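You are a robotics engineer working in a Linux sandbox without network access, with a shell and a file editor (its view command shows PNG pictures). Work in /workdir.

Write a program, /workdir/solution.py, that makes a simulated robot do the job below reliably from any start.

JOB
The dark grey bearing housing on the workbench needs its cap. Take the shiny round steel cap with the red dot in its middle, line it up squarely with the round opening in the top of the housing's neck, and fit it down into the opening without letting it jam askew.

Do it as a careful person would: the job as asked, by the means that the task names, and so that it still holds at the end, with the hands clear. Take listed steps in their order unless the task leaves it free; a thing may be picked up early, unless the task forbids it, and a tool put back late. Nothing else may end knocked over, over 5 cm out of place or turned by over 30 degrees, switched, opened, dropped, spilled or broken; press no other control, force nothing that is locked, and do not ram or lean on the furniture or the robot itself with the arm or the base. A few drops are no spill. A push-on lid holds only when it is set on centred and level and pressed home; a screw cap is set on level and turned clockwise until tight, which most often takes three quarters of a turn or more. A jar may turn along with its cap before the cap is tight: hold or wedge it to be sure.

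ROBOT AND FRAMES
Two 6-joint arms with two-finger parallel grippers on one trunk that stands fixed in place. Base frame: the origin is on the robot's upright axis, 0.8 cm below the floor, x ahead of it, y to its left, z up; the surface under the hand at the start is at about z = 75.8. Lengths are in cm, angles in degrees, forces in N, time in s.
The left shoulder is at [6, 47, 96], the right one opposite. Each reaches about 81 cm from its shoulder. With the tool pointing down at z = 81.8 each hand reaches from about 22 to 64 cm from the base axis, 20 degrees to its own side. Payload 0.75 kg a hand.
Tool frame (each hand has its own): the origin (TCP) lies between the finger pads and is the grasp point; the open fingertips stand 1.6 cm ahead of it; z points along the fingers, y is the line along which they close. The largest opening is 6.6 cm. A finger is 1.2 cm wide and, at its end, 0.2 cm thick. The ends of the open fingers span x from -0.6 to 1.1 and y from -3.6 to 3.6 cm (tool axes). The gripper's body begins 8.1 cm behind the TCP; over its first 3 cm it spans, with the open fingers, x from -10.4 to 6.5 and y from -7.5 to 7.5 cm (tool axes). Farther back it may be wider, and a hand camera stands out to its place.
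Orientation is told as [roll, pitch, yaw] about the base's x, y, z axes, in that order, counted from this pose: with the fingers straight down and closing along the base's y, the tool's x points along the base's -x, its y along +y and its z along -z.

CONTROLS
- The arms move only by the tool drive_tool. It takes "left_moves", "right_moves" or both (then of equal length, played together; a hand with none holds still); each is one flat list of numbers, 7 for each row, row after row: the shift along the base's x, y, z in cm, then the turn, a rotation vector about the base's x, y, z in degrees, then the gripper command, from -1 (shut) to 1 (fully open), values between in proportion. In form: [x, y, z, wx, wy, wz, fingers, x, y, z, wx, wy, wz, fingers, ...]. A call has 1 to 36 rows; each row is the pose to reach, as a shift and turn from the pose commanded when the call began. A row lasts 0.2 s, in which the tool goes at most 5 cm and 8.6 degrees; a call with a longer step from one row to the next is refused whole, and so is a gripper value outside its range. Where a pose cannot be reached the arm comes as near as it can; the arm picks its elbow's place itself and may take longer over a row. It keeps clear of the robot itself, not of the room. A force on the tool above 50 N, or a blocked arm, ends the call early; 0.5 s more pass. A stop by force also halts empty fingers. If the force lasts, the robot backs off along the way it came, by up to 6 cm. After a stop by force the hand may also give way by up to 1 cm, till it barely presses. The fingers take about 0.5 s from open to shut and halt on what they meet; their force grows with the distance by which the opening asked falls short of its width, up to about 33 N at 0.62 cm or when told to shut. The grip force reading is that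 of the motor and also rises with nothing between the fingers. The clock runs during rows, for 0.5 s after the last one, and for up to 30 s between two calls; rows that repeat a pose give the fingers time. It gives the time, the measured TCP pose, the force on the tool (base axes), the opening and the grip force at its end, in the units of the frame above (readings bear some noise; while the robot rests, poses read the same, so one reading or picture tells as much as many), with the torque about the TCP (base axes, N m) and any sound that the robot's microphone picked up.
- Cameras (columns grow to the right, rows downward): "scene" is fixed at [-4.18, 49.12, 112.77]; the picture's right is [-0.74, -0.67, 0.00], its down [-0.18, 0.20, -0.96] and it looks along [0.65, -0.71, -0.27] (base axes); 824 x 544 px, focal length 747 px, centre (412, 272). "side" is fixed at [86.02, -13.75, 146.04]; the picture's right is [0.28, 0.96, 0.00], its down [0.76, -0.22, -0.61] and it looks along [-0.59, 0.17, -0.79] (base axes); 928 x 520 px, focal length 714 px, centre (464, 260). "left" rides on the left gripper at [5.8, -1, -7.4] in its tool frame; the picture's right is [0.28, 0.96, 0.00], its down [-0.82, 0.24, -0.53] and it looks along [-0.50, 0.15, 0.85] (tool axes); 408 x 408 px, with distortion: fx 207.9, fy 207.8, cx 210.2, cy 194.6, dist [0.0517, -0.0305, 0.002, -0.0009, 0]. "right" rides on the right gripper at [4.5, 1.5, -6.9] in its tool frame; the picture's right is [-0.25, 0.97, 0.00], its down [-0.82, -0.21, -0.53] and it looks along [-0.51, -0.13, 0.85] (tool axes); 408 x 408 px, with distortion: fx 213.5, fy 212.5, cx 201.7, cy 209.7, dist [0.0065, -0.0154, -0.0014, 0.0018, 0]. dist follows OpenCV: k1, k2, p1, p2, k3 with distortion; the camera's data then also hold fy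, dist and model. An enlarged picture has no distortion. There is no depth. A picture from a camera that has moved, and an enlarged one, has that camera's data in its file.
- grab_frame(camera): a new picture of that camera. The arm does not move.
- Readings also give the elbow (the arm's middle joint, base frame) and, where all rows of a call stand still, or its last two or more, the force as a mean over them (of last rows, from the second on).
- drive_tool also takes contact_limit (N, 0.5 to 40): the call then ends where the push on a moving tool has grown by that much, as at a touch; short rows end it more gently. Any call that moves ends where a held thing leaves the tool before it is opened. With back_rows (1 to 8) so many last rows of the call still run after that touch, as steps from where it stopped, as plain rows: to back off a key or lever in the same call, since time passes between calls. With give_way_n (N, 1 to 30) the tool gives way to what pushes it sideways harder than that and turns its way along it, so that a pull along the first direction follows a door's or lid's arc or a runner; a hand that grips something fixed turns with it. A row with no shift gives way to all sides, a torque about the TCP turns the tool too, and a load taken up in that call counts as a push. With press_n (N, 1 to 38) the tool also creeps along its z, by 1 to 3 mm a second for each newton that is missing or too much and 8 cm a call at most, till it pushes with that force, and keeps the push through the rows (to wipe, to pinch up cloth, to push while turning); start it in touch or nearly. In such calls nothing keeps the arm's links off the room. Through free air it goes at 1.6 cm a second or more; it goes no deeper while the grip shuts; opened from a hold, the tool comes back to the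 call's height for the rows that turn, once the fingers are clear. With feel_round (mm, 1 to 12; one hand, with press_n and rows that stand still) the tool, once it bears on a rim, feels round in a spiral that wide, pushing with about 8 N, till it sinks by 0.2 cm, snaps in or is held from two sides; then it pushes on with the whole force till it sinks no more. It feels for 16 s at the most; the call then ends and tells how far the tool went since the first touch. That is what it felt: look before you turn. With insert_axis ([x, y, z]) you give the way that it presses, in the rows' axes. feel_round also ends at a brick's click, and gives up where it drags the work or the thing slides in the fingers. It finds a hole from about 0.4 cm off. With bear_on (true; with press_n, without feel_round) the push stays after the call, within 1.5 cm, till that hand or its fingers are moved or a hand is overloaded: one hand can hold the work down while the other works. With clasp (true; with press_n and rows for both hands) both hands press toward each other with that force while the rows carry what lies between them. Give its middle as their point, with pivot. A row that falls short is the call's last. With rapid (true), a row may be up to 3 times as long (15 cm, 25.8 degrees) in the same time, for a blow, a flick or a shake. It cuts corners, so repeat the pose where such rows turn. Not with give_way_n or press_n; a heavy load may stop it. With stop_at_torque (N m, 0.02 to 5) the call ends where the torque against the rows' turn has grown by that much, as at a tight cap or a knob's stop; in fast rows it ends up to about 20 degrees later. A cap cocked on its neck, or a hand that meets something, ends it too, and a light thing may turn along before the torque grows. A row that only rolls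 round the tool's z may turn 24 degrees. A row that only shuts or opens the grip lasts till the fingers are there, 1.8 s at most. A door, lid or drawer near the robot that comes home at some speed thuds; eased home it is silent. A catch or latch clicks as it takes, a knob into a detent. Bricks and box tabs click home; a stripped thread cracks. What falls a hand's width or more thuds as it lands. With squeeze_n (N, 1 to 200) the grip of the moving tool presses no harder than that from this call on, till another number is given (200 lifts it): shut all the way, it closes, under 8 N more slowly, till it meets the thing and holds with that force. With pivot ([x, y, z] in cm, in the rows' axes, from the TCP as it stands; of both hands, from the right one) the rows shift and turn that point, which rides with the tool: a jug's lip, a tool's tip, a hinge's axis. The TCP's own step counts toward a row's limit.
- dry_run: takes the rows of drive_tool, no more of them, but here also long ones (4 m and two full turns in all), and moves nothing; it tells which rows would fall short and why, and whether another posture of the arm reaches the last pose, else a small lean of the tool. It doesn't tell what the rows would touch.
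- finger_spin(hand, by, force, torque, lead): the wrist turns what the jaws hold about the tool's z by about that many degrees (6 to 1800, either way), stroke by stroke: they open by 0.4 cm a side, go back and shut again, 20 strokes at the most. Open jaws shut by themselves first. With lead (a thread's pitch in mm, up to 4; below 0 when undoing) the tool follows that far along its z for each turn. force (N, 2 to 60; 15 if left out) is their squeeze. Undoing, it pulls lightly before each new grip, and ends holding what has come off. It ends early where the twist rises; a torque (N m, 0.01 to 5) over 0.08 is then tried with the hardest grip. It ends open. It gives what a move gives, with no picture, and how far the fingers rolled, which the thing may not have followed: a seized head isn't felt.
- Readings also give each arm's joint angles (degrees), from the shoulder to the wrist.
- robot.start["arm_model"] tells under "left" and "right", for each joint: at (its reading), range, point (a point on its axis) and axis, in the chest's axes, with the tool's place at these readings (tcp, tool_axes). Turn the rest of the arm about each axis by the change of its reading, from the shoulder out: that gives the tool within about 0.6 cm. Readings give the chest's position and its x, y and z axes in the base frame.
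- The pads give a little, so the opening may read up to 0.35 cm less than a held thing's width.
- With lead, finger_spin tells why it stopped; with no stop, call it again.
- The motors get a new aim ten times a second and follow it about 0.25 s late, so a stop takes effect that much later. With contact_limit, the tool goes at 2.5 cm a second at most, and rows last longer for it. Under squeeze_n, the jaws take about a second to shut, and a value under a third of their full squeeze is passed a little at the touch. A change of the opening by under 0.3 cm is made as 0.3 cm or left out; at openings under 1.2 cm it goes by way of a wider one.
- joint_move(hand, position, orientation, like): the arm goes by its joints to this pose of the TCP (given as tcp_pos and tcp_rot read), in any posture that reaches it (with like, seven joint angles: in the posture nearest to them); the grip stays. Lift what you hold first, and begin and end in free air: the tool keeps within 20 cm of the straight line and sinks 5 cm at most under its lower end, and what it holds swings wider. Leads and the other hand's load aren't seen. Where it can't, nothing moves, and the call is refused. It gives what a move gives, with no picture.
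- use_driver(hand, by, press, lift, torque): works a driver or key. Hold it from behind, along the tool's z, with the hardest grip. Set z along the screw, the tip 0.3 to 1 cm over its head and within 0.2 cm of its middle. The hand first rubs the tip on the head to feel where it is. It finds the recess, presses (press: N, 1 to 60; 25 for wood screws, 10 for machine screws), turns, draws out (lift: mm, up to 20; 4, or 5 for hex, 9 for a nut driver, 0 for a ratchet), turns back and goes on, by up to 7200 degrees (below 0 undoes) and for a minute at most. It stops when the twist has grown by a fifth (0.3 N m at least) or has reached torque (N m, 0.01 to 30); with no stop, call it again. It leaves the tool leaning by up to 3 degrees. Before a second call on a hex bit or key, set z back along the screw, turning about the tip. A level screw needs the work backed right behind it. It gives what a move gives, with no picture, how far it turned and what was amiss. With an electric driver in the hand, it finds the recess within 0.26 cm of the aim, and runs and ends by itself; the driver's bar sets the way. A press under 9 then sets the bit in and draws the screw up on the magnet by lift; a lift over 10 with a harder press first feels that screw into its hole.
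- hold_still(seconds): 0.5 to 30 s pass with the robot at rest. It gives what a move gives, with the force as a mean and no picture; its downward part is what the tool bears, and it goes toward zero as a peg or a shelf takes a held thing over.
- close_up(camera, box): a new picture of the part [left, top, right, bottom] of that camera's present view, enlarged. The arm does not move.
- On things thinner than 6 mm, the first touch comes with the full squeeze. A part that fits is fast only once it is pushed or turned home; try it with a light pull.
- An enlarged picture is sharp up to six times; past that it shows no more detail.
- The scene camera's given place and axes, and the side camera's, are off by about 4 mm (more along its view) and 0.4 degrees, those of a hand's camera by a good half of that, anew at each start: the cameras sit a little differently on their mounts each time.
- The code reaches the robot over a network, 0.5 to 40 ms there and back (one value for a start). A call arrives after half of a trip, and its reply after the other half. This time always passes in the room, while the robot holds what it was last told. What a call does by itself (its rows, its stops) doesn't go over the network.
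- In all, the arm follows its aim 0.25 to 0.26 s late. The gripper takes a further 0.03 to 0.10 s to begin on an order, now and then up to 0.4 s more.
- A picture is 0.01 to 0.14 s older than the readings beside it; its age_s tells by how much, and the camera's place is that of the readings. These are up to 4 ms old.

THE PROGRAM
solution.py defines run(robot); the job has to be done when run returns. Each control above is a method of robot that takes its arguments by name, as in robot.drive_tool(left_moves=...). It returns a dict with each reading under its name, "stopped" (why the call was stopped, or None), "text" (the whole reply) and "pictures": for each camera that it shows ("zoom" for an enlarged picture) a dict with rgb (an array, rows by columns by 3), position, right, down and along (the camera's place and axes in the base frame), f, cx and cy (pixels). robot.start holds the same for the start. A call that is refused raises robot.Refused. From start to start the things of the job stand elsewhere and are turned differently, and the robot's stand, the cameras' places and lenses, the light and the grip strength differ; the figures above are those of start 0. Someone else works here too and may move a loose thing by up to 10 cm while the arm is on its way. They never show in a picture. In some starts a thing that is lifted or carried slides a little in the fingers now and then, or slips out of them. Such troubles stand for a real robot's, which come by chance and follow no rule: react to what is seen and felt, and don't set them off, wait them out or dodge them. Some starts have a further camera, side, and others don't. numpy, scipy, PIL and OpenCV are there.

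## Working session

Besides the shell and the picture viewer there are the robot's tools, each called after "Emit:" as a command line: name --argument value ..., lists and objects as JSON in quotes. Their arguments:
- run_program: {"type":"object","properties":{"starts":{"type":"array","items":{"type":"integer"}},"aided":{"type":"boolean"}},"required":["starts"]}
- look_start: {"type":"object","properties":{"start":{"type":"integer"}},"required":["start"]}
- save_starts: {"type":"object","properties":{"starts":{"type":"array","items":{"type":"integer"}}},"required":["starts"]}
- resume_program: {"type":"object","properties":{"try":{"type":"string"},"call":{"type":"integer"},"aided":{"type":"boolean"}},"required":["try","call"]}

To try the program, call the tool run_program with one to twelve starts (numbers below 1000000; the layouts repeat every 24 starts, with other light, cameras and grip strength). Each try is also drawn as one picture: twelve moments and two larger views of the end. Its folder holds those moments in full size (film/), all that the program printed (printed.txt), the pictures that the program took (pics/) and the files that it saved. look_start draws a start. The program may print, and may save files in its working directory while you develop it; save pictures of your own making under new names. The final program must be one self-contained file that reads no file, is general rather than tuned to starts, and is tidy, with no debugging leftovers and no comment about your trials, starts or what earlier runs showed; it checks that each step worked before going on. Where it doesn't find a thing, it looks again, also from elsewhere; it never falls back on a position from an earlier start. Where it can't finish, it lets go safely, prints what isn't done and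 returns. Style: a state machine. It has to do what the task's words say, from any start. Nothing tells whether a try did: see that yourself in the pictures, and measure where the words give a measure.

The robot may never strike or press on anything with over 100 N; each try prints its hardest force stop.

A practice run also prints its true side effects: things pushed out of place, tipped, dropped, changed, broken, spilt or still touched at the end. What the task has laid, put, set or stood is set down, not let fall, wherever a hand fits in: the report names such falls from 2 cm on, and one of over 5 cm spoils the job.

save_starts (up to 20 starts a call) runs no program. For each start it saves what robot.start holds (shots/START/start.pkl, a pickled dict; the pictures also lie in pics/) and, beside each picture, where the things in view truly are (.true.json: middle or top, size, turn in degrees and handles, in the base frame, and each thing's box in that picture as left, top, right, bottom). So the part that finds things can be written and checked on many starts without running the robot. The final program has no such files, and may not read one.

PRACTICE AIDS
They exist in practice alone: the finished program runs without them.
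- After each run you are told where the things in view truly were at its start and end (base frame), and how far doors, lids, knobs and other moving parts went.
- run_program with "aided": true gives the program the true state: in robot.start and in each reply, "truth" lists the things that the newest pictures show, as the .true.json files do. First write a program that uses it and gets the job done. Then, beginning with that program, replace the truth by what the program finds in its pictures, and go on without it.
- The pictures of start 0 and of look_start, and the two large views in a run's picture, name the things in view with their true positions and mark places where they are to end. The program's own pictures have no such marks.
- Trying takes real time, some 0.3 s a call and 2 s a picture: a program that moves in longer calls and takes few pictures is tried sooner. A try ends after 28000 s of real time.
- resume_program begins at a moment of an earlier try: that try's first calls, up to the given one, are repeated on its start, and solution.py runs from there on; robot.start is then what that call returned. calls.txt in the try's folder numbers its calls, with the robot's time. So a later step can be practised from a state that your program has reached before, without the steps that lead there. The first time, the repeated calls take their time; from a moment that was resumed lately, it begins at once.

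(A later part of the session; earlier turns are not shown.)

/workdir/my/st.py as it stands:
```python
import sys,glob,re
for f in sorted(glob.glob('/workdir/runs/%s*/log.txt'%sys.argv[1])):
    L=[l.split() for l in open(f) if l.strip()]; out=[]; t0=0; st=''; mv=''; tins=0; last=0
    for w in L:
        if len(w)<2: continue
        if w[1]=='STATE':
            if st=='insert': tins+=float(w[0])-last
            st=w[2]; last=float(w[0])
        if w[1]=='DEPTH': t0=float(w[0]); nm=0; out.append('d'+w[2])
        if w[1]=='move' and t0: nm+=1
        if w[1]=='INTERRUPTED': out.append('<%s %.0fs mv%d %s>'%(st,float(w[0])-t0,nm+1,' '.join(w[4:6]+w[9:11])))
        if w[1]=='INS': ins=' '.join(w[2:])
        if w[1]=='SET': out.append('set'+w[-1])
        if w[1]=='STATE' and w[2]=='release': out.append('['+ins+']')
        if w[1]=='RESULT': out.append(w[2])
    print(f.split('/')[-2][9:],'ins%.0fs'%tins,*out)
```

Emit:
run_program --starts '[108,116,117,118,119,120,121,122,123,124,125,126]'

```text
start 108: the program ran to its end; ended at 132 s after 134 calls; force stops 0; side effects: none; picture: runs/018_start108/film.png
truly, at the start (base frame, cm): steel cap middle [50.1, -7.3, 75.4], turned 88.0 degrees; bearing housing bore top [48.0, 12.9, 76.4], turned 84.0 degrees; bearing housing middle [48.0, 12.9, 78.4], turned 84.0 degrees; combination pliers middle [60.1, 7.9, 75.5], turned 57.0 degrees; combination pliers handle middle [61.6, 7.0, 75.5], turned to 0.0 degrees (shut 0.0, open 32.0); bent washer's raised half middle [70.0, 26.8, 75.0], turned to 0.0 degrees (shut 0.0, open 30.0); bent washer middle [70.2, 28.2, 75.0], turned 80.0 degrees; long screwdriver middle [53.1, -36.4, 75.8], turned 97.0 degrees
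truly, at the end (base frame, cm): steel cap middle [48.0, 12.9, 77.0], turned 127.0 degrees; bearing housing bore top [48.0, 12.9, 76.4], turned 84.0 degrees; bearing housing middle [48.0, 12.9, 78.4], turned 84.0 degrees; long screwdriver middle [53.1, -36.4, 75.8], turned 97.0 degrees
truly, parts that move: combination pliers handle turns from 0 (shut) to 32 (open) degrees: 0 at the start, 0 to 0 on the way, 0 at the end; bent washer's raised half turns from 0 (shut) to 30 (open) degrees: 0 at the start, 0 to 0 on the way, 0 at the end
survey plan choose approa grasp set_do plan approa grasp carry line_u insert releas inspec Done: the cap lies level at the bottom of the bore.

start 116: the program ran to its end; ended at 80 s after 76 calls; force stops 0; side effects: none; picture: runs/018_start116/film.png
truly, at the start (base frame, cm): steel cap middle [35.8, -11.2, 76.1], turned 94.0 degrees; bearing housing bore top [33.0, 8.8, 77.1], turned 93.0 degrees; bearing housing middle [33.0, 8.8, 79.1], turned 93.0 degrees; combination pliers middle [44.8, -2.0, 76.2], turned 98.0 degrees; combination pliers handle middle [46.5, -1.6, 76.2], turned to 0.0 degrees (shut 0.0, open 32.0); long screwdriver middle [43.5, -36.5, 76.5], turned 84.0 degrees; tied copper hank middle [59.0, -5.1, 77.0], turned 104.0 degrees; copper scrap tray middle [64.6, -11.3, 78.2], turned 94.0 degrees; tied copper hank middle [69.2, -18.4, 77.0], turned 169.0 degrees; bent washer middle [50.0, 30.8, 75.7], turned 131.0 degrees; bent washer's raised half middle [50.9, 29.8, 75.7], turned to 0.0 degrees (shut 0.0, open 30.0); steel hammer middle [39.8, 34.9, 77.0], turned 109.0 degrees
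truly, at the end (base frame, cm): steel cap middle [32.9, 8.8, 77.7], turned 104.0 degrees; bearing housing bore top [33.0, 8.8, 77.1], turned 93.0 degrees; steel hammer middle [39.8, 34.9, 77.0], turned 109.0 degrees; bearing housing middle [33.0, 8.8, 79.1], turned 93.0 degrees; long screwdriver middle [43.5, -36.5, 76.5], turned 84.0 degrees; bent washer middle [50.0, 30.8, 75.7], turned 131.0 degrees; bent washer's raised half middle [50.9, 29.8, 75.7], turned to 0.0 degrees (shut 0.0, open 30.0); combination pliers middle [44.8, -2.0, 76.2], turned 98.0 degrees; combination pliers handle middle [46.5, -1.6, 76.2], turned to 0.0 degrees (shut 0.0, open 32.0); tied copper hank middle [61.5, 18.0, 76.7], turned 109.0 degrees; scrap scale tare button middle [56.3, -51.3, 77.4], slid to -0.0 (shut 0.0, open 0.2); tied copper hank middle [59.0, -5.1, 77.0], turned 104.0 degrees
truly, parts that move: combination pliers handle turns from 0 (shut) to 32 (open) degrees: 0 at the start, 0 to 0 on the way, 0 at the end; bent washer's raised half turns from 0 (shut) to 30 (open) degrees: 0 at the start, 0 to 0 on the way, 0 at the end; scrap scale tare button slides from 0 (shut) to 2 (open) mm: -0 at the start, -0 to -0 on the way, -0 at the end
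survey plan approa grasp carry line_u insert releas inspec Done: the cap lies level at the bottom of the bore.

start 117: the program ran to its end; ended at 88 s after 82 calls; force stops 0; side effects: none; picture: runs/018_start117/film.png
truly, at the start (base frame, cm): steel cap middle [47.4, -19.7, 75.0], turned 88.0 degrees; bearing housing bore top [47.2, 1.8, 75.9], turned 91.0 degrees; bearing housing middle [47.2, 1.8, 78.0], turned 91.0 degrees; combination pliers middle [60.7, -6.7, 75.1], turned 90.0 degrees; combination pliers handle middle [62.5, -6.6, 75.1], turned to 0.0 degrees (shut 0.0, open 32.0); tied copper hank middle [71.9, -15.4, 75.8], turned 96.0 degrees; long screwdriver middle [51.1, -46.2, 75.4], turned 93.0 degrees
truly, at the end (base frame, cm): steel cap middle [47.1, 1.9, 76.6], turned 107.0 degrees; bearing housing bore top [47.2, 1.8, 75.9], turned 91.0 degrees; steel hammer middle [58.5, 18.7, 75.8], turned 97.0 degrees; bearing housing middle [47.2, 1.8, 78.0], turned 91.0 degrees; long screwdriver middle [51.1, -46.2, 75.4], turned 93.0 degrees
truly, parts that move: combination pliers handle turns from 0 (shut) to 32 (open) degrees: 0 at the start, 0 to 0 on the way, 0 at the end; scrap scale tare button slides from 0 (shut) to 2 (open) mm: -0 at the start, -0 to -0 on the way, -0 at the end; bent washer's raised half turns from 0 (shut) to 30 (open) degrees: 0 at the start, 0 to 0 on the way, 0 at the end
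survey plan approa grasp carry line_u insert releas inspec Done: the cap lies level at the bottom of the bore.

start 118: the program ran to its end; ended at 179 s after 197 calls; force stops 0; side effects: none; picture: runs/018_start118/film.png
truly, at the start (base frame, cm): steel cap middle [49.1, -15.4, 75.6], turned 90.0 degrees; bearing housing bore top [44.2, 4.7, 76.6], turned 89.0 degrees; bearing housing middle [44.2, 4.7, 78.6], turned 89.0 degrees; combination pliers middle [55.0, 0.5, 75.7], turned 74.0 degrees; combination pliers handle middle [56.8, 0.1, 75.7], turned to 0.0 degrees (shut 0.0, open 32.0); steel hammer middle [54.8, 24.1, 76.5], turned 90.0 degrees; bent washer middle [62.8, 17.8, 75.3], turned 140.0 degrees; bent washer's raised half middle [63.8, 16.9, 75.3], turned to 0.0 degrees (shut 0.0, open 30.0); tied copper hank middle [70.4, -10.8, 76.5], turned 101.0 degrees; tied copper hank middle [69.4, 11.9, 76.2], turned 86.0 degrees
truly, at the end (base frame, cm): steel cap middle [44.1, 4.7, 78.2], turned 120.0 degrees; bearing housing bore top [44.2, 4.7, 76.6], turned 89.0 degrees; steel hammer middle [54.8, 24.1, 76.5], turned 90.0 degrees; bearing housing middle [44.2, 4.7, 78.6], turned 89.0 degrees; long screwdriver middle [59.6, -40.6, 76.0], turned 94.0 degrees; bent washer middle [62.8, 17.8, 75.3], turned 140.0 degrees
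truly, parts that move: combination pliers handle turns from 0 (shut) to 32 (open) degrees: 0 at the start, 0 to 0 on the way, 0 at the end; bent washer's raised half turns from 0 (shut) to 30 (open) degrees: 0 at the start, 0 to 0 on the way, 0 at the end
survey plan choose approa grasp set_do plan approa grasp carry line_u insert releas inspec search NOT DONE: the cap was not found.

start 119: the program ran to its end; ended at 175 s after 161 calls; force stops 0; side effects: none; picture: runs/018_start119/film.png
truly, at the start (base frame, cm): steel cap middle [51.1, -15.5, 76.1], turned 95.0 degrees; bearing housing bore top [49.1, 4.1, 77.1], turned 89.0 degrees; bearing housing middle [49.1, 4.1, 79.1], turned 89.0 degrees; steel hammer middle [51.6, 26.4, 77.1], turned 106.0 degrees; combination pliers middle [61.9, -1.6, 76.3], turned 96.0 degrees; combination pliers handle middle [63.7, -1.2, 76.3], turned to 0.0 degrees (shut 0.0, open 32.0); bent washer middle [68.2, 21.9, 75.8], turned 134.0 degrees; bent washer's raised half middle [69.2, 21.0, 75.8], turned to 0.0 degrees (shut 0.0, open 30.0)
truly, at the end (base frame, cm): steel cap middle [49.1, 4.1, 77.7], turned 144.0 degrees; bearing housing bore top [49.1, 4.1, 77.1], turned 89.0 degrees; steel hammer middle [51.6, 26.4, 77.1], turned 106.0 degrees; bearing housing middle [49.1, 4.1, 79.1], turned 89.0 degrees
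truly, parts that move: combination pliers handle turns from 0 (shut) to 32 (open) degrees: 0 at the start, 0 to 0 on the way, 0 at the end; bent washer's raised half turns from 0 (shut) to 30 (open) degrees: 0 at the start, 0 to 0 on the way, 0 at the end
survey plan choose approa grasp set_do plan approa Lcap survey plan choose approa grasp set_do plan approa grasp carry line_u insert releas inspec Done: the cap lies level at the bottom of the bore.

start 120: the program ran to its end; ended at 154 s after 149 calls; force stops 0; side effects: none; picture: runs/018_start120/film.png
truly, at the start (base frame, cm): steel cap middle [55.5, -8.8, 76.4], turned 96.0 degrees; bearing housing bore top [51.3, 10.2, 77.3], turned 93.0 degrees; bearing housing middle [51.3, 10.2, 79.4], turned 93.0 degrees; combination pliers middle [63.7, 5.3, 76.5], turned 100.0 degrees; combination pliers handle middle [65.4, 5.7, 76.5], turned to 0.0 degrees (shut 0.0, open 32.0); bent washer middle [63.2, 25.3, 76.0], turned 144.0 degrees; bent washer's raised half middle [64.3, 24.6, 76.0], turned to 0.0 degrees (shut 0.0, open 30.0)
truly, at the end (base frame, cm): steel cap middle [51.3, 10.3, 78.0], turned 156.0 degrees; bearing housing bore top [51.3, 10.2, 77.3], turned 93.0 degrees; bearing housing middle [51.3, 10.2, 79.4], turned 93.0 degrees; steel hammer middle [56.3, 35.5, 77.3], turned 92.0 degrees; bent washer middle [63.2, 25.3, 76.0], turned 144.0 degrees; long screwdriver middle [62.6, -34.3, 76.8], turned 89.0 degrees; bent washer's raised half middle [64.3, 24.6, 76.0], turned to 0.0 degrees (shut 0.0, open 30.0)
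truly, parts that move: combination pliers handle turns from 0 (shut) to 32 (open) degrees: 0 at the start, 0 to 0 on the way, 0 at the end; bent washer's raised half turns from 0 (shut) to 30 (open) degrees: 0 at the start, 0 to 0 on the way, 0 at the end; scrap scale tare button slides from 0 (shut) to 2 (open) mm: -0 at the start, -0 to -0 on the way, -0 at the end
survey plan choose approa grasp set_do plan approa grasp carry line_u insert line_u insert releas inspec Done: the cap lies level at the bottom of the bore.

start 121: the program ran to its end; ended at 110 s after 101 calls; force stops 0; side effects: none; picture: runs/018_start121/film.png
truly, at the start (base frame, cm): steel cap middle [43.4, -13.4, 76.4], turned 90.0 degrees; bearing housing bore top [41.3, 5.9, 77.3], turned 88.0 degrees; bearing housing middle [41.3, 5.9, 79.4], turned 88.0 degrees; combination pliers middle [53.7, -0.8, 76.5], turned 94.0 degrees; combination pliers handle middle [55.5, -0.6, 76.5], turned to 0.0 degrees (shut 0.0, open 32.0); bent washer's raised half middle [55.3, 27.5, 76.0], turned to 0.0 degrees (shut 0.0, open 30.0); tied copper hank middle [66.1, -7.4, 77.2], turned 103.0 degrees; bent washer middle [55.1, 28.9, 76.0], turned 100.0 degrees; copper scrap tray middle [71.5, -14.2, 78.6], turned 93.0 degrees; long screwdriver middle [56.1, -37.9, 76.7], turned 93.0 degrees; steel hammer middle [47.5, 34.5, 77.2], turned 53.0 degrees; tied copper hank middle [68.8, 15.6, 76.9], turned 78.0 degrees; tied copper hank middle [76.1, -22.2, 77.2], turned 168.0 degrees
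truly, at the end (base frame, cm): steel cap middle [41.4, 5.9, 78.0], turned 127.0 degrees; bearing housing bore top [41.3, 5.9, 77.3], turned 88.0 degrees; bearing housing middle [41.3, 5.9, 79.4], turned 88.0 degrees; steel hammer middle [47.5, 34.5, 77.2], turned 53.0 degrees; bent washer middle [55.1, 28.9, 76.0], turned 100.0 degrees; bent washer's raised half middle [55.3, 27.5, 76.0], turned to 0.0 degrees (shut 0.0, open 30.0); long screwdriver middle [56.1, -37.9, 76.7], turned 93.0 degrees; combination pliers middle [53.7, -0.8, 76.5], turned 94.0 degrees
truly, parts that move: combination pliers handle turns from 0 (shut) to 32 (open) degrees: 0 at the start, 0 to 0 on the way, 0 at the end; bent washer's raised half turns from 0 (shut) to 30 (open) degrees: 0 at the start, 0 to 0 on the way, 0 at the end
survey plan choose approa grasp set_do plan approa grasp carry line_u insert releas inspec Done: the cap lies level at the bottom of the bore.

start 122: the program ran to its end; ended at 122 s after 112 calls; force stops 0; side effects: none; picture: runs/018_start122/film.png
truly, at the start (base frame, cm): steel cap middle [48.2, -8.8, 75.4], turned 88.0 degrees; bearing housing bore top [47.8, 9.4, 76.3], turned 86.0 degrees; bearing housing middle [47.8, 9.4, 78.4], turned 86.0 degrees; combination pliers middle [59.5, 2.9, 75.5], turned 92.0 degrees; combination pliers handle middle [61.3, 3.0, 75.5], turned to 0.0 degrees (shut 0.0, open 32.0)
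truly, at the end (base frame, cm): steel cap middle [47.8, 9.5, 77.0], turned 91.0 degrees; bearing housing bore top [47.8, 9.4, 76.3], turned 86.0 degrees; bearing housing middle [47.8, 9.4, 78.4], turned 86.0 degrees; steel hammer middle [54.0, 33.6, 76.2], turned 51.0 degrees; long screwdriver middle [58.9, -33.4, 75.8], turned 91.0 degrees
truly, parts that move: combination pliers handle turns from 0 (shut) to 32 (open) degrees: 0 at the start, 0 to 0 on the way, 0 at the end; bent washer's raised half turns from 0 (shut) to 30 (open) degrees: 0 at the start, 0 to 0 on the way, 0 at the end
survey plan choose approa Lcap survey plan choose approa grasp set_do plan approa grasp carry line_u insert releas inspec Done: the cap lies level at the bottom of the bore.

start 123: the program ran to its end; ended at 110 s after 109 calls; force stops 0; side effects: none; picture: runs/018_start123/film.png
truly, at the start (base frame, cm): steel cap middle [47.0, -5.6, 75.1], turned 92.0 degrees; bearing housing bore top [47.4, 14.8, 76.1], turned 89.0 degrees; bearing housing middle [47.4, 14.8, 78.1], turned 89.0 degrees; combination pliers middle [56.6, 4.7, 75.2], turned 82.0 degrees; steel hammer middle [57.0, 38.9, 76.0], turned 102.0 degrees; combination pliers handle middle [58.4, 4.6, 75.2], turned to 0.0 degrees (shut 0.0, open 32.0); bent washer middle [66.6, 31.6, 74.8], turned 130.0 degrees; bent washer's raised half middle [67.4, 30.5, 74.8], turned to 0.0 degrees (shut 0.0, open 30.0)
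truly, at the end (base frame, cm): steel cap middle [47.4, 14.7, 76.7], turned 123.0 degrees; bearing housing bore top [47.4, 14.8, 76.1], turned 89.0 degrees; bearing housing middle [47.4, 14.8, 78.1], turned 89.0 degrees; long screwdriver middle [56.5, -29.8, 75.5], turned 90.0 degrees; steel hammer middle [57.0, 38.9, 76.0], turned 102.0 degrees; combination pliers middle [56.6, 4.7, 75.2], turned 82.0 degrees
truly, parts that move: combination pliers handle turns from 0 (shut) to 32 (open) degrees: 0 at the start, 0 to 0 on the way, 0 at the end; bent washer's raised half turns from 0 (shut) to 30 (open) degrees: 0 at the start, 0 to 0 on the way, 0 at the end
survey plan choose approa grasp set_do plan approa grasp carry line_u insert releas inspec Done: the cap lies level at the bottom of the bore.

start 124: the program ran to its end; ended at 67 s after 68 calls; force stops 0; side effects: none; picture: runs/018_start124/film.png
truly, at the start (base frame, cm): steel cap middle [40.9, -1.8, 76.0], turned 82.0 degrees; bearing housing bore top [40.2, 16.7, 76.9], turned 84.0 degrees; bearing housing middle [40.2, 16.7, 79.0], turned 84.0 degrees; bent washer middle [51.6, 32.1, 75.6], turned 128.0 degrees; bent washer's raised half middle [52.5, 31.0, 75.6], turned to 0.0 degrees (shut 0.0, open 30.0); combination pliers middle [53.3, 10.4, 76.1], turned 91.0 degrees; combination pliers handle middle [55.1, 10.5, 76.1], turned to 0.0 degrees (shut 0.0, open 32.0); tied copper hank middle [61.1, 24.8, 76.6], turned 98.0 degrees; steel hammer middle [57.1, 43.8, 76.8], turned 125.0 degrees; tied copper hank middle [64.1, 2.1, 76.9], turned 97.0 degrees
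truly, at the end (base frame, cm): steel cap middle [40.2, 16.7, 77.6], turned 94.0 degrees; bearing housing bore top [40.2, 16.7, 76.9], turned 84.0 degrees; bearing housing middle [40.2, 16.7, 79.0], turned 84.0 degrees; bent washer middle [51.6, 32.1, 75.6], turned 128.0 degrees; bent washer's raised half middle [52.5, 31.0, 75.6], turned to 0.0 degrees (shut 0.0, open 30.0); long screwdriver middle [48.0, -33.2, 76.4], turned 119.0 degrees; combination pliers middle [53.3, 10.4, 76.1], turned 91.0 degrees; scrap scale tare button middle [60.2, -38.7, 77.3], slid to -0.0 (shut 0.0, open 0.2); steel hammer middle [57.1, 43.8, 76.8], turned 125.0 degrees; tied copper hank middle [61.1, 24.8, 76.6], turned 98.0 degrees; combination pliers handle middle [55.1, 10.5, 76.1], turned to 0.0 degrees (shut 0.0, open 32.0)
truly, parts that move: bent washer's raised half turns from 0 (shut) to 30 (open) degrees: 0 at the start, 0 to 0 on the way, 0 at the end; combination pliers handle turns from 0 (shut) to 32 (open) degrees: 0 at the start, 0 to 0 on the way, 0 at the end; scrap scale tare button slides from 0 (shut) to 2 (open) mm: -0 at the start, -0 to -0 on the way, -0 at the end
survey plan approa grasp carry line_u insert releas inspec Done: the cap lies level at the bottom of the bore.

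start 125: the program ran to its end; ended at 199 s after 244 calls; force stops 0; side effects: none; picture: runs/018_start125/film.png
truly, at the start (base frame, cm): steel cap middle [38.1, -8.9, 76.1], turned 96.0 degrees; bearing housing bore top [33.9, 11.4, 77.1], turned 88.0 degrees; combination pliers middle [45.2, 2.1, 76.3], turned 88.0 degrees; bearing housing middle [33.9, 11.4, 79.1], turned 88.0 degrees; combination pliers handle middle [47.0, 2.1, 76.3], turned to 0.0 degrees (shut 0.0, open 32.0); tied copper hank middle [58.8, -2.3, 76.9], turned 104.0 degrees; copper scrap tray middle [63.9, -8.6, 78.4], turned 94.0 degrees; long screwdriver middle [44.7, -33.6, 76.5], turned 109.0 degrees; bent washer's raised half middle [51.3, 28.8, 75.8], turned to 0.0 degrees (shut 0.0, open 30.0); bent washer middle [52.3, 29.8, 75.8], turned 48.0 degrees; steel hammer middle [36.9, 34.5, 77.0], turned 70.0 degrees; tied copper hank middle [68.1, -16.0, 76.9], turned 169.0 degrees; tied copper hank middle [61.2, 17.5, 76.6], turned 148.0 degrees; scrap scale tare button middle [57.0, -42.5, 77.5], slid to -0.0 (shut 0.0, open 0.2)
truly, at the end (base frame, cm): steel cap middle [33.8, 11.5, 77.7], turned 101.0 degrees; bearing housing bore top [33.9, 11.4, 77.1], turned 88.0 degrees; steel hammer middle [36.9, 34.5, 77.0], turned 70.0 degrees; bearing housing middle [33.9, 11.4, 79.1], turned 88.0 degrees; long screwdriver middle [44.7, -33.6, 76.5], turned 109.0 degrees; bent washer's raised half middle [51.3, 28.8, 75.8], turned to 0.0 degrees (shut 0.0, open 30.0); bent washer middle [52.3, 29.8, 75.8], turned 48.0 degrees; scrap scale tare button middle [57.0, -42.5, 77.5], slid to -0.0 (shut 0.0, open 0.2); combination pliers middle [45.2, 2.1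, 76.3], turned 88.0 degrees; combination pliers handle middle [47.0, 2.1, 76.3], turned to 0.0 degrees (shut 0.0, open 32.0); tied copper hank middle [61.2, 17.5, 76.6], turned 148.0 degrees
truly, parts that move: combination pliers handle turns from 0 (shut) to 32 (open) degrees: 0 at the start, 0 to 0 on the way, 0 at the end; bent washer's raised half turns from 0 (shut) to 30 (open) degrees: 0 at the start, 0 to 0 on the way, 0 at the end; scrap scale tare button slides from 0 (shut) to 2 (open) mm: -0 at the start, -0 to -0 on the way, -0 at the end
survey plan approa grasp carry line_u insert recove carry line_u insert releas inspec Done: the cap lies level at the bottom of the bore.

start 126: the program ran to its end; ended at 143 s after 140 calls; force stops 0; side effects: none; picture: runs/018_start126/film.png
truly, at the start (base frame, cm): steel cap middle [54.0, -11.4, 75.3], turned 95.0 degrees; bearing housing middle [48.4, 9.0, 78.3], turned 95.0 degrees; combination pliers middle [61.8, 0.1, 75.4], turned 82.0 degrees; combination pliers handle middle [63.5, 0.0, 75.4], turned to 0.0 degrees (shut 0.0, open 32.0); tied copper hank middle [75.9, -3.7, 76.2], turned 105.0 degrees
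truly, at the end (base frame, cm): steel cap middle [48.3, 9.1, 76.9], turned 127.0 degrees; bearing housing bore top [48.3, 9.0, 76.3], turned 95.0 degrees; steel hammer middle [58.1, 38.4, 76.3], turned 137.0 degrees; bearing housing middle [48.3, 9.0, 78.3], turned 95.0 degrees; bent washer middle [61.2, 27.0, 75.0], turned 91.0 degrees; bent washer's raised half middle [61.2, 25.6, 75.0], turned to 0.0 degrees (shut 0.0, open 30.0)
truly, parts that move: combination pliers handle turns from 0 (shut) to 32 (open) degrees: 0 at the start, 0 to 0 on the way, 0 at the end; bent washer's raised half turns from 0 (shut) to 30 (open) degrees: 0 at the start, 0 to 0 on the way, 0 at the end
survey plan choose approa Lcap survey plan choose approa grasp set_do plan approa grasp carry line_u insert releas inspec Done: the cap lies level at the bottom of the bore.
```

```bash
cd /workdir; ls runs | tail -20; python3 my/st.py 018; grep -n BORE runs/018_start118/log.txt; ls runs/018_start118
```

```text
017_start10
017_start13
017_start14
017_start16
017_start19
017_start26
017_start4
017_start5
018_start108
018_start116
018_start117
018_start118
018_start119
018_start120
018_start121
018_start122
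018_start123
018_start124
018_start125
018_start126
108 ins42s d0.59 set0.13] d0.61 [off 0.11 gap -0.46 tilt 1.78 depth 0.61 False] -4.41
116 ins34s d0.72 [off 0.12 gap -0.29 tilt 0.94 depth 0.73 False] -4.33
117 ins34s d0.65 [off 0.09 gap -0.50 tilt 0.52 depth 0.64 False] -4.38
118 ins33s d0.65 set0.25] d0.42 d0.63 [off 0.01 gap -0.42 tilt 0.21 depth 0.62 False]
119 ins26s d0.70 set] d0.68 set-0.13] d0.66 [off 0.05 gap -0.51 tilt 0.71 depth 0.63 False] -4.35
120 ins53s d0.51 set-0.04] d0.74 [off 0.03 gap -0.26 tilt 0.48 depth 0.74 False] -4.41
121 ins19s d0.59 set-0.12] d0.63 [off 0.11 gap -0.44 tilt 1.03 depth 0.63 False] -4.35
122 ins12s d0.93 set-0.22] d0.67 [off 0.08 gap -0.51 tilt 1.46 depth 0.64 False] -4.33
123 ins24s d0.81 set-0.11] d0.73 [off 0.11 gap -0.43 tilt 1.54 depth 0.72 False] -4.40
124 ins16s d0.26 d0.68 [off 0.07 gap -0.37 tilt 0.91 depth 0.66 False] -4.39
125 ins152s d0.54 [off 0.08 gap -0.54 tilt 1.16 depth 0.53 False] -4.31
126 ins37s d0.65 set-0.05] d0.64 [off 0.09 gap -0.50 tilt 0.77 depth 0.62 False] -4.36
180:133.6 BORE P([44.51  5.29 82.04] [ 0.122 -0.092  0.988] s0.37) #62
calls.txt
d001.jpg
d002.jpg
d003.jpg
d004.jpg
d005.jpg
d006.jpg
d007.jpg
d008.jpg
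d009.jpg
d010.jpg
d011.jpg
d012.jpg
d013.jpg
d014.jpg
d015.jpg
d016.jpg
d017.jpg
d018.jpg
d019.jpg
d020.jpg
d021.jpg
d022.jpg
d023.jpg
d024.jpg
d025.jpg
d026.jpg
d027.jpg
d028.jpg
d029.jpg
d030.jpg
d031.jpg
d032.jpg
d033.jpg
d034.jpg
d035.jpg
d036.jpg
d037.jpg
d038.jpg
d039.jpg
d040.jpg
d041.jpg
d042.jpg
d043.jpg
d044.jpg
d045.jpg
d046.jpg
d047.jpg
d048.jpg
d049.jpg
d050.jpg
d051.jpg
d052.jpg
d053.jpg
d054.jpg
d055.jpg
d056.jpg
d057.jpg
d058.jpg
d059.jpg
d060.jpg
d061.jpg
d062.jpg
d063.jpg
d064.jpg
d065.jpg
d066.jpg
d067.jpg
d068.jpg
d069.jpg
d070.jpg
d071.jpg
d072.jpg
d073.jpg
d074.jpg
d075.jpg
d076.jpg
d077.jpg
d078.jpg
d079.jpg
d080.jpg
d081.jpg
d082.jpg
d083.jpg
d084.jpg
d085.jpg
d086.jpg
d087.jpg
d088.jpg
d089.jpg
d090.jpg
d091.jpg
d092.jpg
d093.jpg
d094.jpg
d095.jpg
d096.jpg
d097.jpg
d098.jpg
film
film.png
log.txt
pics
printed.txt
solution.py
```

```bash
cd /workdir; cat src/f_job.py
```

```text
# ---------------------------------------------------------------- planning

GRIP_DEPTH = 0.6        # fingertips below the cap's top: its lower half stays free to enter the bore
APPROACH_WIDTH = 6.0
EASY_LEAN = 18          # beyond this lean of the tool, the other hand first brings the cap nearer
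LEANS = np.arange(0, 46, 3)
SPARE_REACH = 2.5
MOST_TILT = 4.0         # degrees between the axes of cap and bore that still count as square


class BenchMap:
    """How far each spot near a point of the bench is from anything that isn't bare wood."""

    def __init__(self, view, hidden, cap, level):
        self.sheet = sheet = Sheet(np.append(cap.top[:2], level), UP, 36.0, 0.25)
        pixels = view.project(sheet.points)
        seen = view.shows(pixels) & (view.depth(sheet.points) > 1) & ~hidden(sheet.points)
        warmth = cv2.GaussianBlur(sample(view.warmth, pixels), (0, 0), 1.0)
        light = sample(view.smooth(1.0), pixels).mean(-1)
        off_cap = flat_distance(sheet.points, cap.top)
        round_cap = seen & (off_cap > 3.5) & (off_cap < 9.0)
        wood, lit = np.median(warmth[round_cap]), np.median(light[round_cap])
        steel = np.median(sample(view.warmth, view.project(cap.top + spokes_round(cap.axis, 24)[None])))
        bare = (warmth > min(steel + 0.3 * (wood - steel), wood - 0.05)) & (warmth < wood + 0.16)
        bare &= np.abs(light - lit) < 0.55
        bare |= view.behind([cap_body(cap, 0.5)])(sheet.points)
        taken = ndimage.binary_opening(seen & ~bare, np.ones((3, 3)))
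        self.to_things = ndimage.distance_transform_edt(~taken) * sheet.cell
        self.surely_free = ndimage.distance_transform_edt(seen & ~taken) * sheet.cell
        trace("map", wood, steel, image=np.hstack([sample(view.rgb, pixels), sample(view.rgb, pixels) * (seen & ~taken)[..., None]]))

    def room_at(self, points):
        cells = (points - self.sheet.points[0, 0]) @ np.array(across(UP)).T / self.sheet.cell
        return sample(np.float32(self.to_things), cells[None]).min()


def cap_body(cap, margin):
    rim = (CAP.radius + margin) * spokes_round(cap.axis, 24)
    return np.concatenate([cap.top + rim + margin * cap.axis, cap.top + rim - CAP.height * cap.axis])


def hand_outline(width):
    """Points on the outside of the gripper and its camera, from between the fingertips, in tool axes."""
    levels = ((0.15, (-0.5, 0.5), 0.2), (-1.5, (-1.0, 0.9), 0.9), (-3.0, (-1.6, 1.2), 1.6), (-6.0, (-2.5, 3.0), 2.8))
    fingers = [(x, side * (width / 2 + y), z) for z, xs, thick in levels
               for x in xs for y in (0, thick) for side in (-1, 1)]
    body = [(x, y, -9.7) for x in np.linspace(-10.7, 6.2, 8) for y in np.linspace(-7.5, 7.5, 7)]
    return np.array(fingers + body + [(5.5, y, -8.0) for y in (-2.5, 0.0, 2.5)])


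def least_lean(arm, tip):
    """The smallest lean at which the arm reaches the point with ease, or infinity."""
    return next((lean for lean in LEANS if arm.spare_reach(tip, arm.facing(tip, lean)) >= SPARE_REACH), np.inf)


def choose_grasp(arm, cap, housing, goal, bench):
    """Lean and twist of a grasp that is clear of the housing and other things and reaches the goal, or None."""
    outline = hand_outline(APPROACH_WIDTH)
    tip = cap.top - GRIP_DEPTH * cap.axis
    needed = min(least_lean(arm, goal), LEANS[-1])
    wanted = np.clip(EASY_LEAN, needed, needed + 9)     # leaves reach to spare, should the cap turn in the fingers
    options = []
    for lean, twist in itertools.product(range(-30, 46, 3), range(-90, 91, 15)):
        rotation = turn(swing(UP, cap.axis)) @ arm.facing(tip, lean, twist)
        points = tip + outline @ rotation.T
        spare = arm.spare_reach(tip, rotation)
        clear = HOUSING.clearance(housing, points)
        lowest_of_body = points[outline[:, 2] < -5, 2].min() - (housing.top[2] - HOUSING.height)
        if spare < 1.0 or clear < -0.2 or lowest_of_body < 1.5:
            continue
        room = bench.room_at(points[outline[:, 2] > -2]) if bench else np.inf
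        cost = abs(lean - wanted) + 2 * max(0, needed - lean) + 0.12 * abs(twist) + 10 * max(0, SPARE_REACH - spare)
        options.append((cost + 40 * max(0, 1.2 - clear) + 8 * max(0, 0.8 - room), lean, twist))
    return min(options)[1:] if options else None


def choose_vantage(arm, housing):
    """A pose in reach from which the hand's camera looks down the bore."""
    options = []
    for lean, twist, slant in itertools.product(range(-12, 37, 6), range(-90, 91, 30), (0, 6, 12)):
        rotation = arm.facing(housing.top, lean, twist)
        along = rotation @ arm.camera.mount_axes[2]
        sight = turn(np.radians(slant) * unit(swing(-UP, along))) @ -UP
        tip = housing.top - 13.0 * sight - rotation @ (arm.camera.mount_place - arm.fingers.tip)
        cost = slant + 0.08 * abs(twist) + 0.2 * abs(lean) + 3 * max(0, degrees_between(sight, along) - 24)
        options.append((cost + 30 * max(0, 1.5 - arm.spare_reach(tip, rotation)), tip, rotation))
    return min(options, key=lambda option: option[0])[1:]


# ---------------------------------------------------------------- the job

class Job:
    """The state machine. Each state does a step, checks it and returns the next state."""

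    MOST_STEPS = 120

    def __init__(self, robot):
        self.robot = robot
        self.arms = [Arm(robot, side) for side in ("left", "right")]
        self.fixed = [Camera(robot, name) for name in ("side", "scene") if name in robot.start["pictures"]]
        self.arm = self.arms[0]     # the arm at work
        self.cap = None             # last seen poses, base frame
        self.housing = None
        self.angles = None          # lean and twist of the chosen grasp
        self.held = None            # the cap's pose from the fingertips, in tool axes, while it is held
        self.relay = False          # whether the arm at work only brings the cap to the other one
        self.spot = None            # where the cap's top will be when it is set down
        self.problem = "the cap is not in the housing"

    def run(self):
        state = self.survey
        for _ in range(self.MOST_STEPS):
            print("state:", state.__name__)
            trace("STATE", state.__name__)
            state = self.attempt(state)
            if state is None:
                break
        self.withdraw()
        print(f"NOT DONE: {self.problem}." if self.problem else "Done: the cap lies level at the bottom of the bore.")

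    def attempt(self, state):
        try:
            return state()
        except (Blocked, self.robot.Refused) as reason:
            print("interrupted:", reason)
            trace("INTERRUPTED", reason)
            return self.recover

    def withdraw(self):
        """Set down what is still held and take both hands clear."""
        if self.held is not None:
            self.attempt(self.set_down)
        self.attempt(self.let_go)
        self.attempt(self.park_both)

    # ---- states

    def survey(self):
        """Find the housing and the cap."""
        housing = self.find(HOUSING)
        if housing is None:
            return self.give_up("the housing was not found")
        self.housing = housing
        self.cap = self.find(CAP, roam=False)
        return self.plan if self.cap else self.inspect

    def plan(self):
        """Choose the hand that takes the cap, and whether it can take it all the way."""
        at_bore = [least_lean(arm, self.housing.top + 2 * UP) for arm in self.arms]
        at_cap = [least_lean(arm, self.cap.top) for arm in self.arms]
        both = np.maximum(at_bore, at_cap)
        fitter = self.arms.index(self.nearest_arm(self.housing.top))
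        trace("plan", at_bore, at_cap)
        if not np.isfinite([min(at_bore), min(at_cap)]).all():
            return self.give_up("the cap or the housing is out of reach")
        self.relay = both.min() > max(EASY_LEAN, at_bore[fitter] + 9, at_cap[1 - fitter])
        self.arm = self.arms[1 - fitter if self.relay else int(np.argmin(both))]
        self.park(self.other_arm())
        return self.choose_spot if self.relay else self.approach

    def choose_spot(self):
        """Look for bare bench that both hands reach."""
        arm, other = self.arm, self.other_arm()
        viewpoint = self.housing.top + [-6.0, (self.cap.top[1] - self.housing.top[1]) / 2, 14.0]
        viewpoint += 6 * unit((arm.chain.shoulder - viewpoint) * [1, 1, 0])
        self.travel(arm, viewpoint, arm.facing(viewpoint, 0))
        self.see_loose_cap(doubt=4.0)
        bench = self.map_bench()
        spots = bench.sheet.points + CAP.height * UP
        stretch = np.maximum(flat_distance(spots, other.chain.shoulder), flat_distance(spots, arm.chain.shoulder) - 1)
        cost = np.maximum(stretch, arm.chain.stretch - 5) + 2 * np.maximum(0, 7 - bench.surely_free)
        cost += 0.1 * flat_distance(spots, self.cap.top) + 2 * np.maximum(0, 15 - flat_distance(spots, self.housing.top))
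        cost[bench.surely_free < 3.5] = np.inf
        if not np.isfinite(cost.min()):
            return self.give_up("no free place was found to pass the cap to the other hand")
        self.spot = spots[np.unravel_index(np.argmin(cost), cost.shape)]
        trace("spot", self.spot, cost.min())
        return self.approach

    def approach(self):
        """Go over the cap and choose how to take it."""
        arm = self.arm
        arm.grip = 2 * APPROACH_WIDTH / WIDEST - 1
        lean = min(least_lean(arm, self.cap.top), LEANS[-1])
        self.travel(arm, np.append(self.cap.top[:2], self.safe_height()), arm.facing(self.cap.top, lean))
        self.housing = self.recheck(HOUSING, self.housing) or self.find(HOUSING, roam=False) or self.housing
        if not self.see_loose_cap(doubt=2.5):
            return self.look_for_cap
        bench = self.map_bench()
        goal = self.spot if self.relay else self.housing.top + 2 * UP
        self.angles = choose_grasp(arm, self.cap, self.housing, goal, bench if self.lies_flat(self.cap) else None)
        trace("grasp", arm.side, self.angles, arm.fingers.tip, arm.fingers.support)
        if self.angles is None:
            return self.give_up("the cap lies where the fingers cannot take it")
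        for height in (3.0, 0.6):
            arm.move(*self.pose_over_cap(height), pace=1.2)
            if not self.see_loose_cap(doubt=1.2):
                return self.look_for_cap
            if arm.fingers.support < 0.7:
                arm.see_fingers(arm.camera.picture())
        arm.settle(*self.pose_over_cap(0.5), sideways=0.3, vertical=0.4, tilt=2.0, tries=4)
        return self.grasp

    def grasp(self):
        """Bring the fingertips down beside the cap's upper half, shut them and see how it sits between them."""
        arm = self.arm
        for _ in range(4):
            for _ in range(4):
                if arm.settle(*self.pose_over_cap(-GRIP_DEPTH), sideways=0.15, vertical=0.1, tilt=1.5, tries=8):
                    break
                if not self.see_loose_cap(doubt=0.8):
                    return self.look_for_cap
            if self.spot is None or (self.lies_flat(self.cap) and not self.relay):
                self.spot = self.cap.top
            self.held = self.cap.moved(arm.rotation.T, arm.tip, np.zeros(3))
            arm.open_to(0.0)
            if not self.see_held_cap():
                return self.look_for_cap
            trace("DEPTH", self.grip_depth(), self.held.polar(np.zeros(3)))
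            if self.grip_depth() > GRIP_DEPTH - 0.15 and (self.relay or self.hold_is_fit(margin=0.1)):
                return self.set_down if self.relay else self.carry
            self.held = None
            arm.open_to(APPROACH_WIDTH)
            if not self.see_loose_cap(doubt=0.8):
                break
        return self.look_for_cap

    def set_down(self):
        """Put the cap on the bench, for the other hand or for a better grip."""
        arm = self.arm
        way = np.linspace(arm.tip, self.spot, 20)
        low = flat_distance(way, self.housing.top).min() > 13.0 and arm.tip[2] < self.housing.top[2]
        tip, rotation = self.pose_over_spot(3.0)
        height = tip[2] if low else self.safe_height()
        arm.rise_to(height)
        arm.move(np.append(tip[:2], height), rotation)
        arm.move(*self.pose_over_spot(0.9), pace=1.2)
        if not self.see_held_cap():
            return self.look_for_cap
        lowest = self.pose_over_spot(-1.5)[0][2]
        while arm.tip[2] > lowest and arm.sink():
            pass
        self.cap = Pose(arm.tip + arm.rotation @ self.held.top, UP)
        trace("SET", self.cap.top - self.spot)
        self.let_go()
        return self.plan if self.see_loose_cap(doubt=2.5) else self.look_for_cap

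    def carry(self):
        """Take the cap over the bore, until the hand's camera shows both."""
        arm = self.arm
        tip, rotation = self.pose_to_hold(Pose(self.housing.top + (CAP.height + 3.0) * UP, UP))
        if arm.spare_reach(tip, rotation) < 0.9:
            return self.set_down
        self.travel(arm, tip, rotation)
        if not self.see_held_cap():
            return self.look_for_cap
        if not self.see_cap_and_bore(doubt=3.0):
            return self.look_for_housing
        self.housing = arm.level_by(self.housing)
        return self.line_up

    def line_up(self):
        """Hold the cap square to the bore, a little above it."""
        arm = self.arm
        tip, rotation = self.pose_in_bore(0.8)
        if arm.spare_reach(tip, rotation) < 0.9 or not self.hold_is_fit():
            return self.set_down
        arm.rise_to(tip[2] + 0.3)
        arm.move(tip, rotation, pace=0.8)
        return self.insert

    def insert(self):
        """Lower the cap in small steps, centring it before each, until the fingertips are at the rim."""
        arm = self.arm
        bears = False
        for _ in range(25):
            if not self.see_cap_and_bore(doubt=0.8):
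                return self.recover
            off_axis, gap = self.housing.polar(self.cap.top - CAP.height * self.cap.axis)
            tilt = degrees_between(self.cap.axis, self.housing.axis)
            entered = gap + CAP.radius * np.sin(np.radians(tilt)) < -0.12
            trace("INS", "off", off_axis, "gap", gap, "tilt", tilt, "depth", self.grip_depth(), bears)
            if tilt > MOST_TILT:
                return self.line_up
            if entered:
                if bears or gap < self.grip_depth() - CAP.height + 0.2:
                    return self.release
            elif bears or (gap < -0.05 and off_axis > 0.1):
                return self.line_up
            elif gap >= -0.05:
                tip, rotation = self.pose_in_bore(0.0)
                hover = tip + np.clip(gap, 0.25, 0.5) * arm.arc()
                if not arm.settle(hover, rotation, sideways=0.065, vertical=0.3, tilt=1.5, tries=10):
                    continue
            bears = not arm.sink()
        return self.recover

    def release(self):
        """Open the fingers, so that the cap slides on down the bore."""
        self.let_go()
        return self.inspect

    def inspect(self):
        """Look for the cap in the bore and on the neck."""
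        self.arm = arm = self.nearest_arm(self.housing.top)
        self.park(self.other_arm())
        self.travel(arm, *choose_vantage(arm, self.housing))
        housing = arm.camera.measure(HOUSING, self.housing)
        if housing is None:
            return self.survey
        self.housing = housing
        self.cap = self.see_cap_in_bore()
        if self.cap is None:
            return self.search_bench
        height = housing.polar(self.cap.top)[1]
        trace("RESULT", height)
        if height < CAP.height - HOUSING.BORE_DEPTH + 0.4:     # only a level cap lies this deep
            self.problem = None
            return None
        return self.plan if height > 0.3 else self.give_up("the cap is askew in the bore, out of the fingers' reach")

    def search_bench(self):
        """Look for the cap from other places."""
        self.cap = self.find(CAP)
        return self.plan if self.cap else self.give_up("the cap was not found")

    def look_for_cap(self):
        """The cap is not where it was, or has left the fingers."""
        self.let_go()
        return self.survey

    def look_for_housing(self):
        """The housing is not under the held cap."""
        housing = self.find(HOUSING)
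        if housing is None:
            return self.give_up("the housing was not found again")
        self.housing = housing
        return self.carry

    def recover(self):
        """Back away upward and take stock."""
        self.arm.move(self.arm.tip + 2.5 * UP, self.arm.rotation, pace=1.0)
        if self.held is None or not self.see_held_cap():
            return self.look_for_cap
        return self.set_down if self.relay else self.carry

    def give_up(self, problem):
        self.problem = problem

    # ---- moving

    def other_arm(self):
        return self.arms[1 - self.arms.index(self.arm)]

    def nearest_arm(self, point):
        return min(self.arms, key=lambda arm: flat_distance(arm.chain.shoulder, point))

    def safe_height(self):
        return (self.housing.top[2] if self.housing else BENCH_ABOUT + HOUSING.height + 1.0) + 3.5

    def travel(self, arm, tip, rotation):
        arm.rise_to(self.safe_height())
        arm.move(tip, rotation)

    def park(self, arm):
        tip = arm.chain.shoulder * [1, 0.62, 1] + [24.0, 0.0, 4.0]
        if np.linalg.norm(arm.tip - tip) > 3.0:
            self.travel(arm, tip, arm.facing(tip, 0))

    def park_both(self):
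        self.park(self.arm)
        self.park(self.other_arm())

    def let_go(self):
        if self.held is not None:
            self.held = None
            self.arm.open_to(2 * CAP.radius + 1.0)
        self.arm.rise_to(self.safe_height())

    def pose_over_cap(self, height):
        """Fingertip position and tool rotation of the chosen grasp, at this height over the cap's top."""
        rotation = turn(swing(UP, self.cap.axis)) @ self.arm.facing(self.cap.top, *self.angles)
        corner = TIP_HALF_WIDTH * abs(rotation[:, 0] @ self.cap.axis)
        return self.cap.top + (height + corner) * self.cap.axis, rotation

    def pose_to_hold(self, cap):
        """Fingertip position and tool rotation that give the held cap this pose."""
        rotation = self.arm.facing(cap.top, 0)
        rotation = turn(swing(rotation @ self.held.axis, cap.axis)) @ rotation
        return cap.top - rotation @ self.held.top, rotation

    def pose_in_bore(self, height):
        """The same, for the cap's underside at this height over the rim, on the bore's axis."""
        return self.pose_to_hold(Pose(self.housing.top + (height + CAP.height) * self.housing.axis, self.housing.axis))

    def pose_over_spot(self, height):
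        """The same, for the cap at this height over its spot on the bench, as level as the reach allows."""
        for lean in LEANS:
            pose = self.pose_to_hold(Pose(self.spot + height * UP, -self.arm.facing(self.spot, lean)[:, 2]))
            if self.arm.spare_reach(*pose) > 1.2:
                break
        return pose

    # ---- seeing

    def recheck(self, part, pose):
        return next(filter(None, (camera.measure(part, pose) for camera in self.fixed)), None)

    def search(self, camera, part):
        """Look over the bench with one camera and examine the likeliest places."""
        bench = self.housing.top[2] - HOUSING.height if self.housing else BENCH_ABOUT
        view = camera.picture()
        sheet = Sheet(np.array([45.0, 0.0, bench + part.height]), UP, 42.0, 0.25)
        places = sheet.peaks(part.likeness(view, sheet, view.behind(camera.in_front())), 3)
        return next(filter(None, (camera.measure(part, Pose(top, UP)) for _, top in places)), None)

    def viewpoints(self, roam):
        """The cameras as they stand, then the free hands' cameras from other places."""
        yield from self.fixed
        yield self.arm.camera
        yield self.other_arm().camera
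        if not roam:
            return
        self.park_both()
        yield from self.fixed
        for arm in self.arms:
            if arm is self.arm and self.held is not None:
                continue
            for x, y in ((24.0, 8.0), (38.0, 6.0), (44.0, 22.0)):
                tip = np.array([x, y * np.sign(arm.chain.shoulder[1]), self.safe_height() + 10.0])
                self.travel(arm, tip, arm.facing(tip, 0))
                yield arm.camera
            self.park(arm)

    def find(self, part, roam=True):
        return next(filter(None, (self.search(camera, part) for camera in self.viewpoints(roam))), None)

    def map_bench(self):
        view = self.arm.camera.picture()
        self.arm.see_fingers(view)
        level = self.cap.top[2] - CAP.height if self.lies_flat(self.cap) else self.housing.top[2] - HOUSING.height
        return BenchMap(view, view.behind(self.arm.camera.in_front()), self.cap, level)

    def lies_flat(self, cap):
        radius, height = self.housing.polar(cap.top)
        return degrees_between(cap.axis, UP) < 9.0 and radius > 8.5 and height < -4.0

    def see_loose_cap(self, doubt):
        """Measure the cap from the hand at work; False if it is no longer about where it was."""
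        cap = self.arm.camera.measure(CAP, self.cap, doubt)
        if cap is not None:
            self.cap = self.arm.level_by(cap) if self.lies_flat(cap) else cap
        return cap is not None

    def see_held_cap(self, view=None):
        """Measure how the cap sits in the fingers; False if they don't hold it."""
        arm = self.arm
        if not 1.6 * CAP.radius < arm.width < 2.2 * CAP.radius:
            return False
        view = view or arm.camera.close_up(arm.tip, 3.5)
        hidden = view.behind(arm.camera.in_front())
        cap = CAP.locate(view, self.held.moved(arm.rotation, np.zeros(3), arm.tip), hidden, 0.8)
        trace("held", cap, cap.moved(arm.rotation.T, arm.tip, np.zeros(3)), arm.width, view=view, items=[(CAP, cap)], hidden=hidden)
        if cap.support < CAP.least_support:
            return False
        self.cap, self.held = cap, cap.moved(arm.rotation.T, arm.tip, np.zeros(3))
        return True

    def see_cap_and_bore(self, doubt):
        """Measure the held cap and the housing in one picture."""
        camera = self.arm.camera
        view = camera.close_up(self.housing.top, HOUSING.radius + doubt)
        if view is None or not self.see_held_cap(view):
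            return False
        hidden = view.behind(camera.in_front() + [cap_body(self.cap, 0.08)])
        housing = HOUSING.locate(view, self.housing, hidden, doubt)
        trace("bore", housing, view=view, items=[(HOUSING, housing)], hidden=hidden)
        if housing.support < HOUSING.least_support:
            return False
        self.housing = housing
        return True

    def see_cap_in_bore(self):
        """The cap's pose if it is seen at any depth of the bore or on its rim, else None."""
        camera, housing = self.arm.camera, self.housing
        view = camera.close_up(housing.top, 4.5) or camera.picture()
        fingers = view.behind(camera.in_front())

        def hidden(points):
            return fingers(points) | HOUSING.blocks(housing, points, view.eye)

        heights = np.arange(CAP.height - HOUSING.BORE_DEPTH, CAP.height, 0.5)
        fits = [CAP.fit(view, Pose(housing.top + h * housing.axis, housing.axis), hidden, 0.2) for h in heights]
        fits.append(CAP.locate(view, Pose(housing.top + CAP.height * housing.axis, housing.axis), fingers, 2.0))
        cap = max(fits, key=lambda pose: pose.support)
        trace("BORE", cap, view=view, items=[(CAP, cap)], hidden=hidden)
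        return cap if cap.support >= CAP.least_support else None

    def grip_depth(self):
        """How far below the held cap's top the lowest corner of a fingertip is."""
        corners = np.array([(x * TIP_HALF_WIDTH, y * CAP.radius, 0.0) for x in (-1, 1) for y in (-1, 1)])
        return -self.held.polar(corners)[1].min()

    def hold_is_fit(self, margin=0.0):
        """Whether enough of the cap stands out of the fingers to guide it in the bore."""
        return self.grip_depth() < CAP.height - 0.24 - margin and self.held.polar(np.zeros(3))[0] < 0.9 - 3 * margin


def run(robot):
    Job(robot).run()
```

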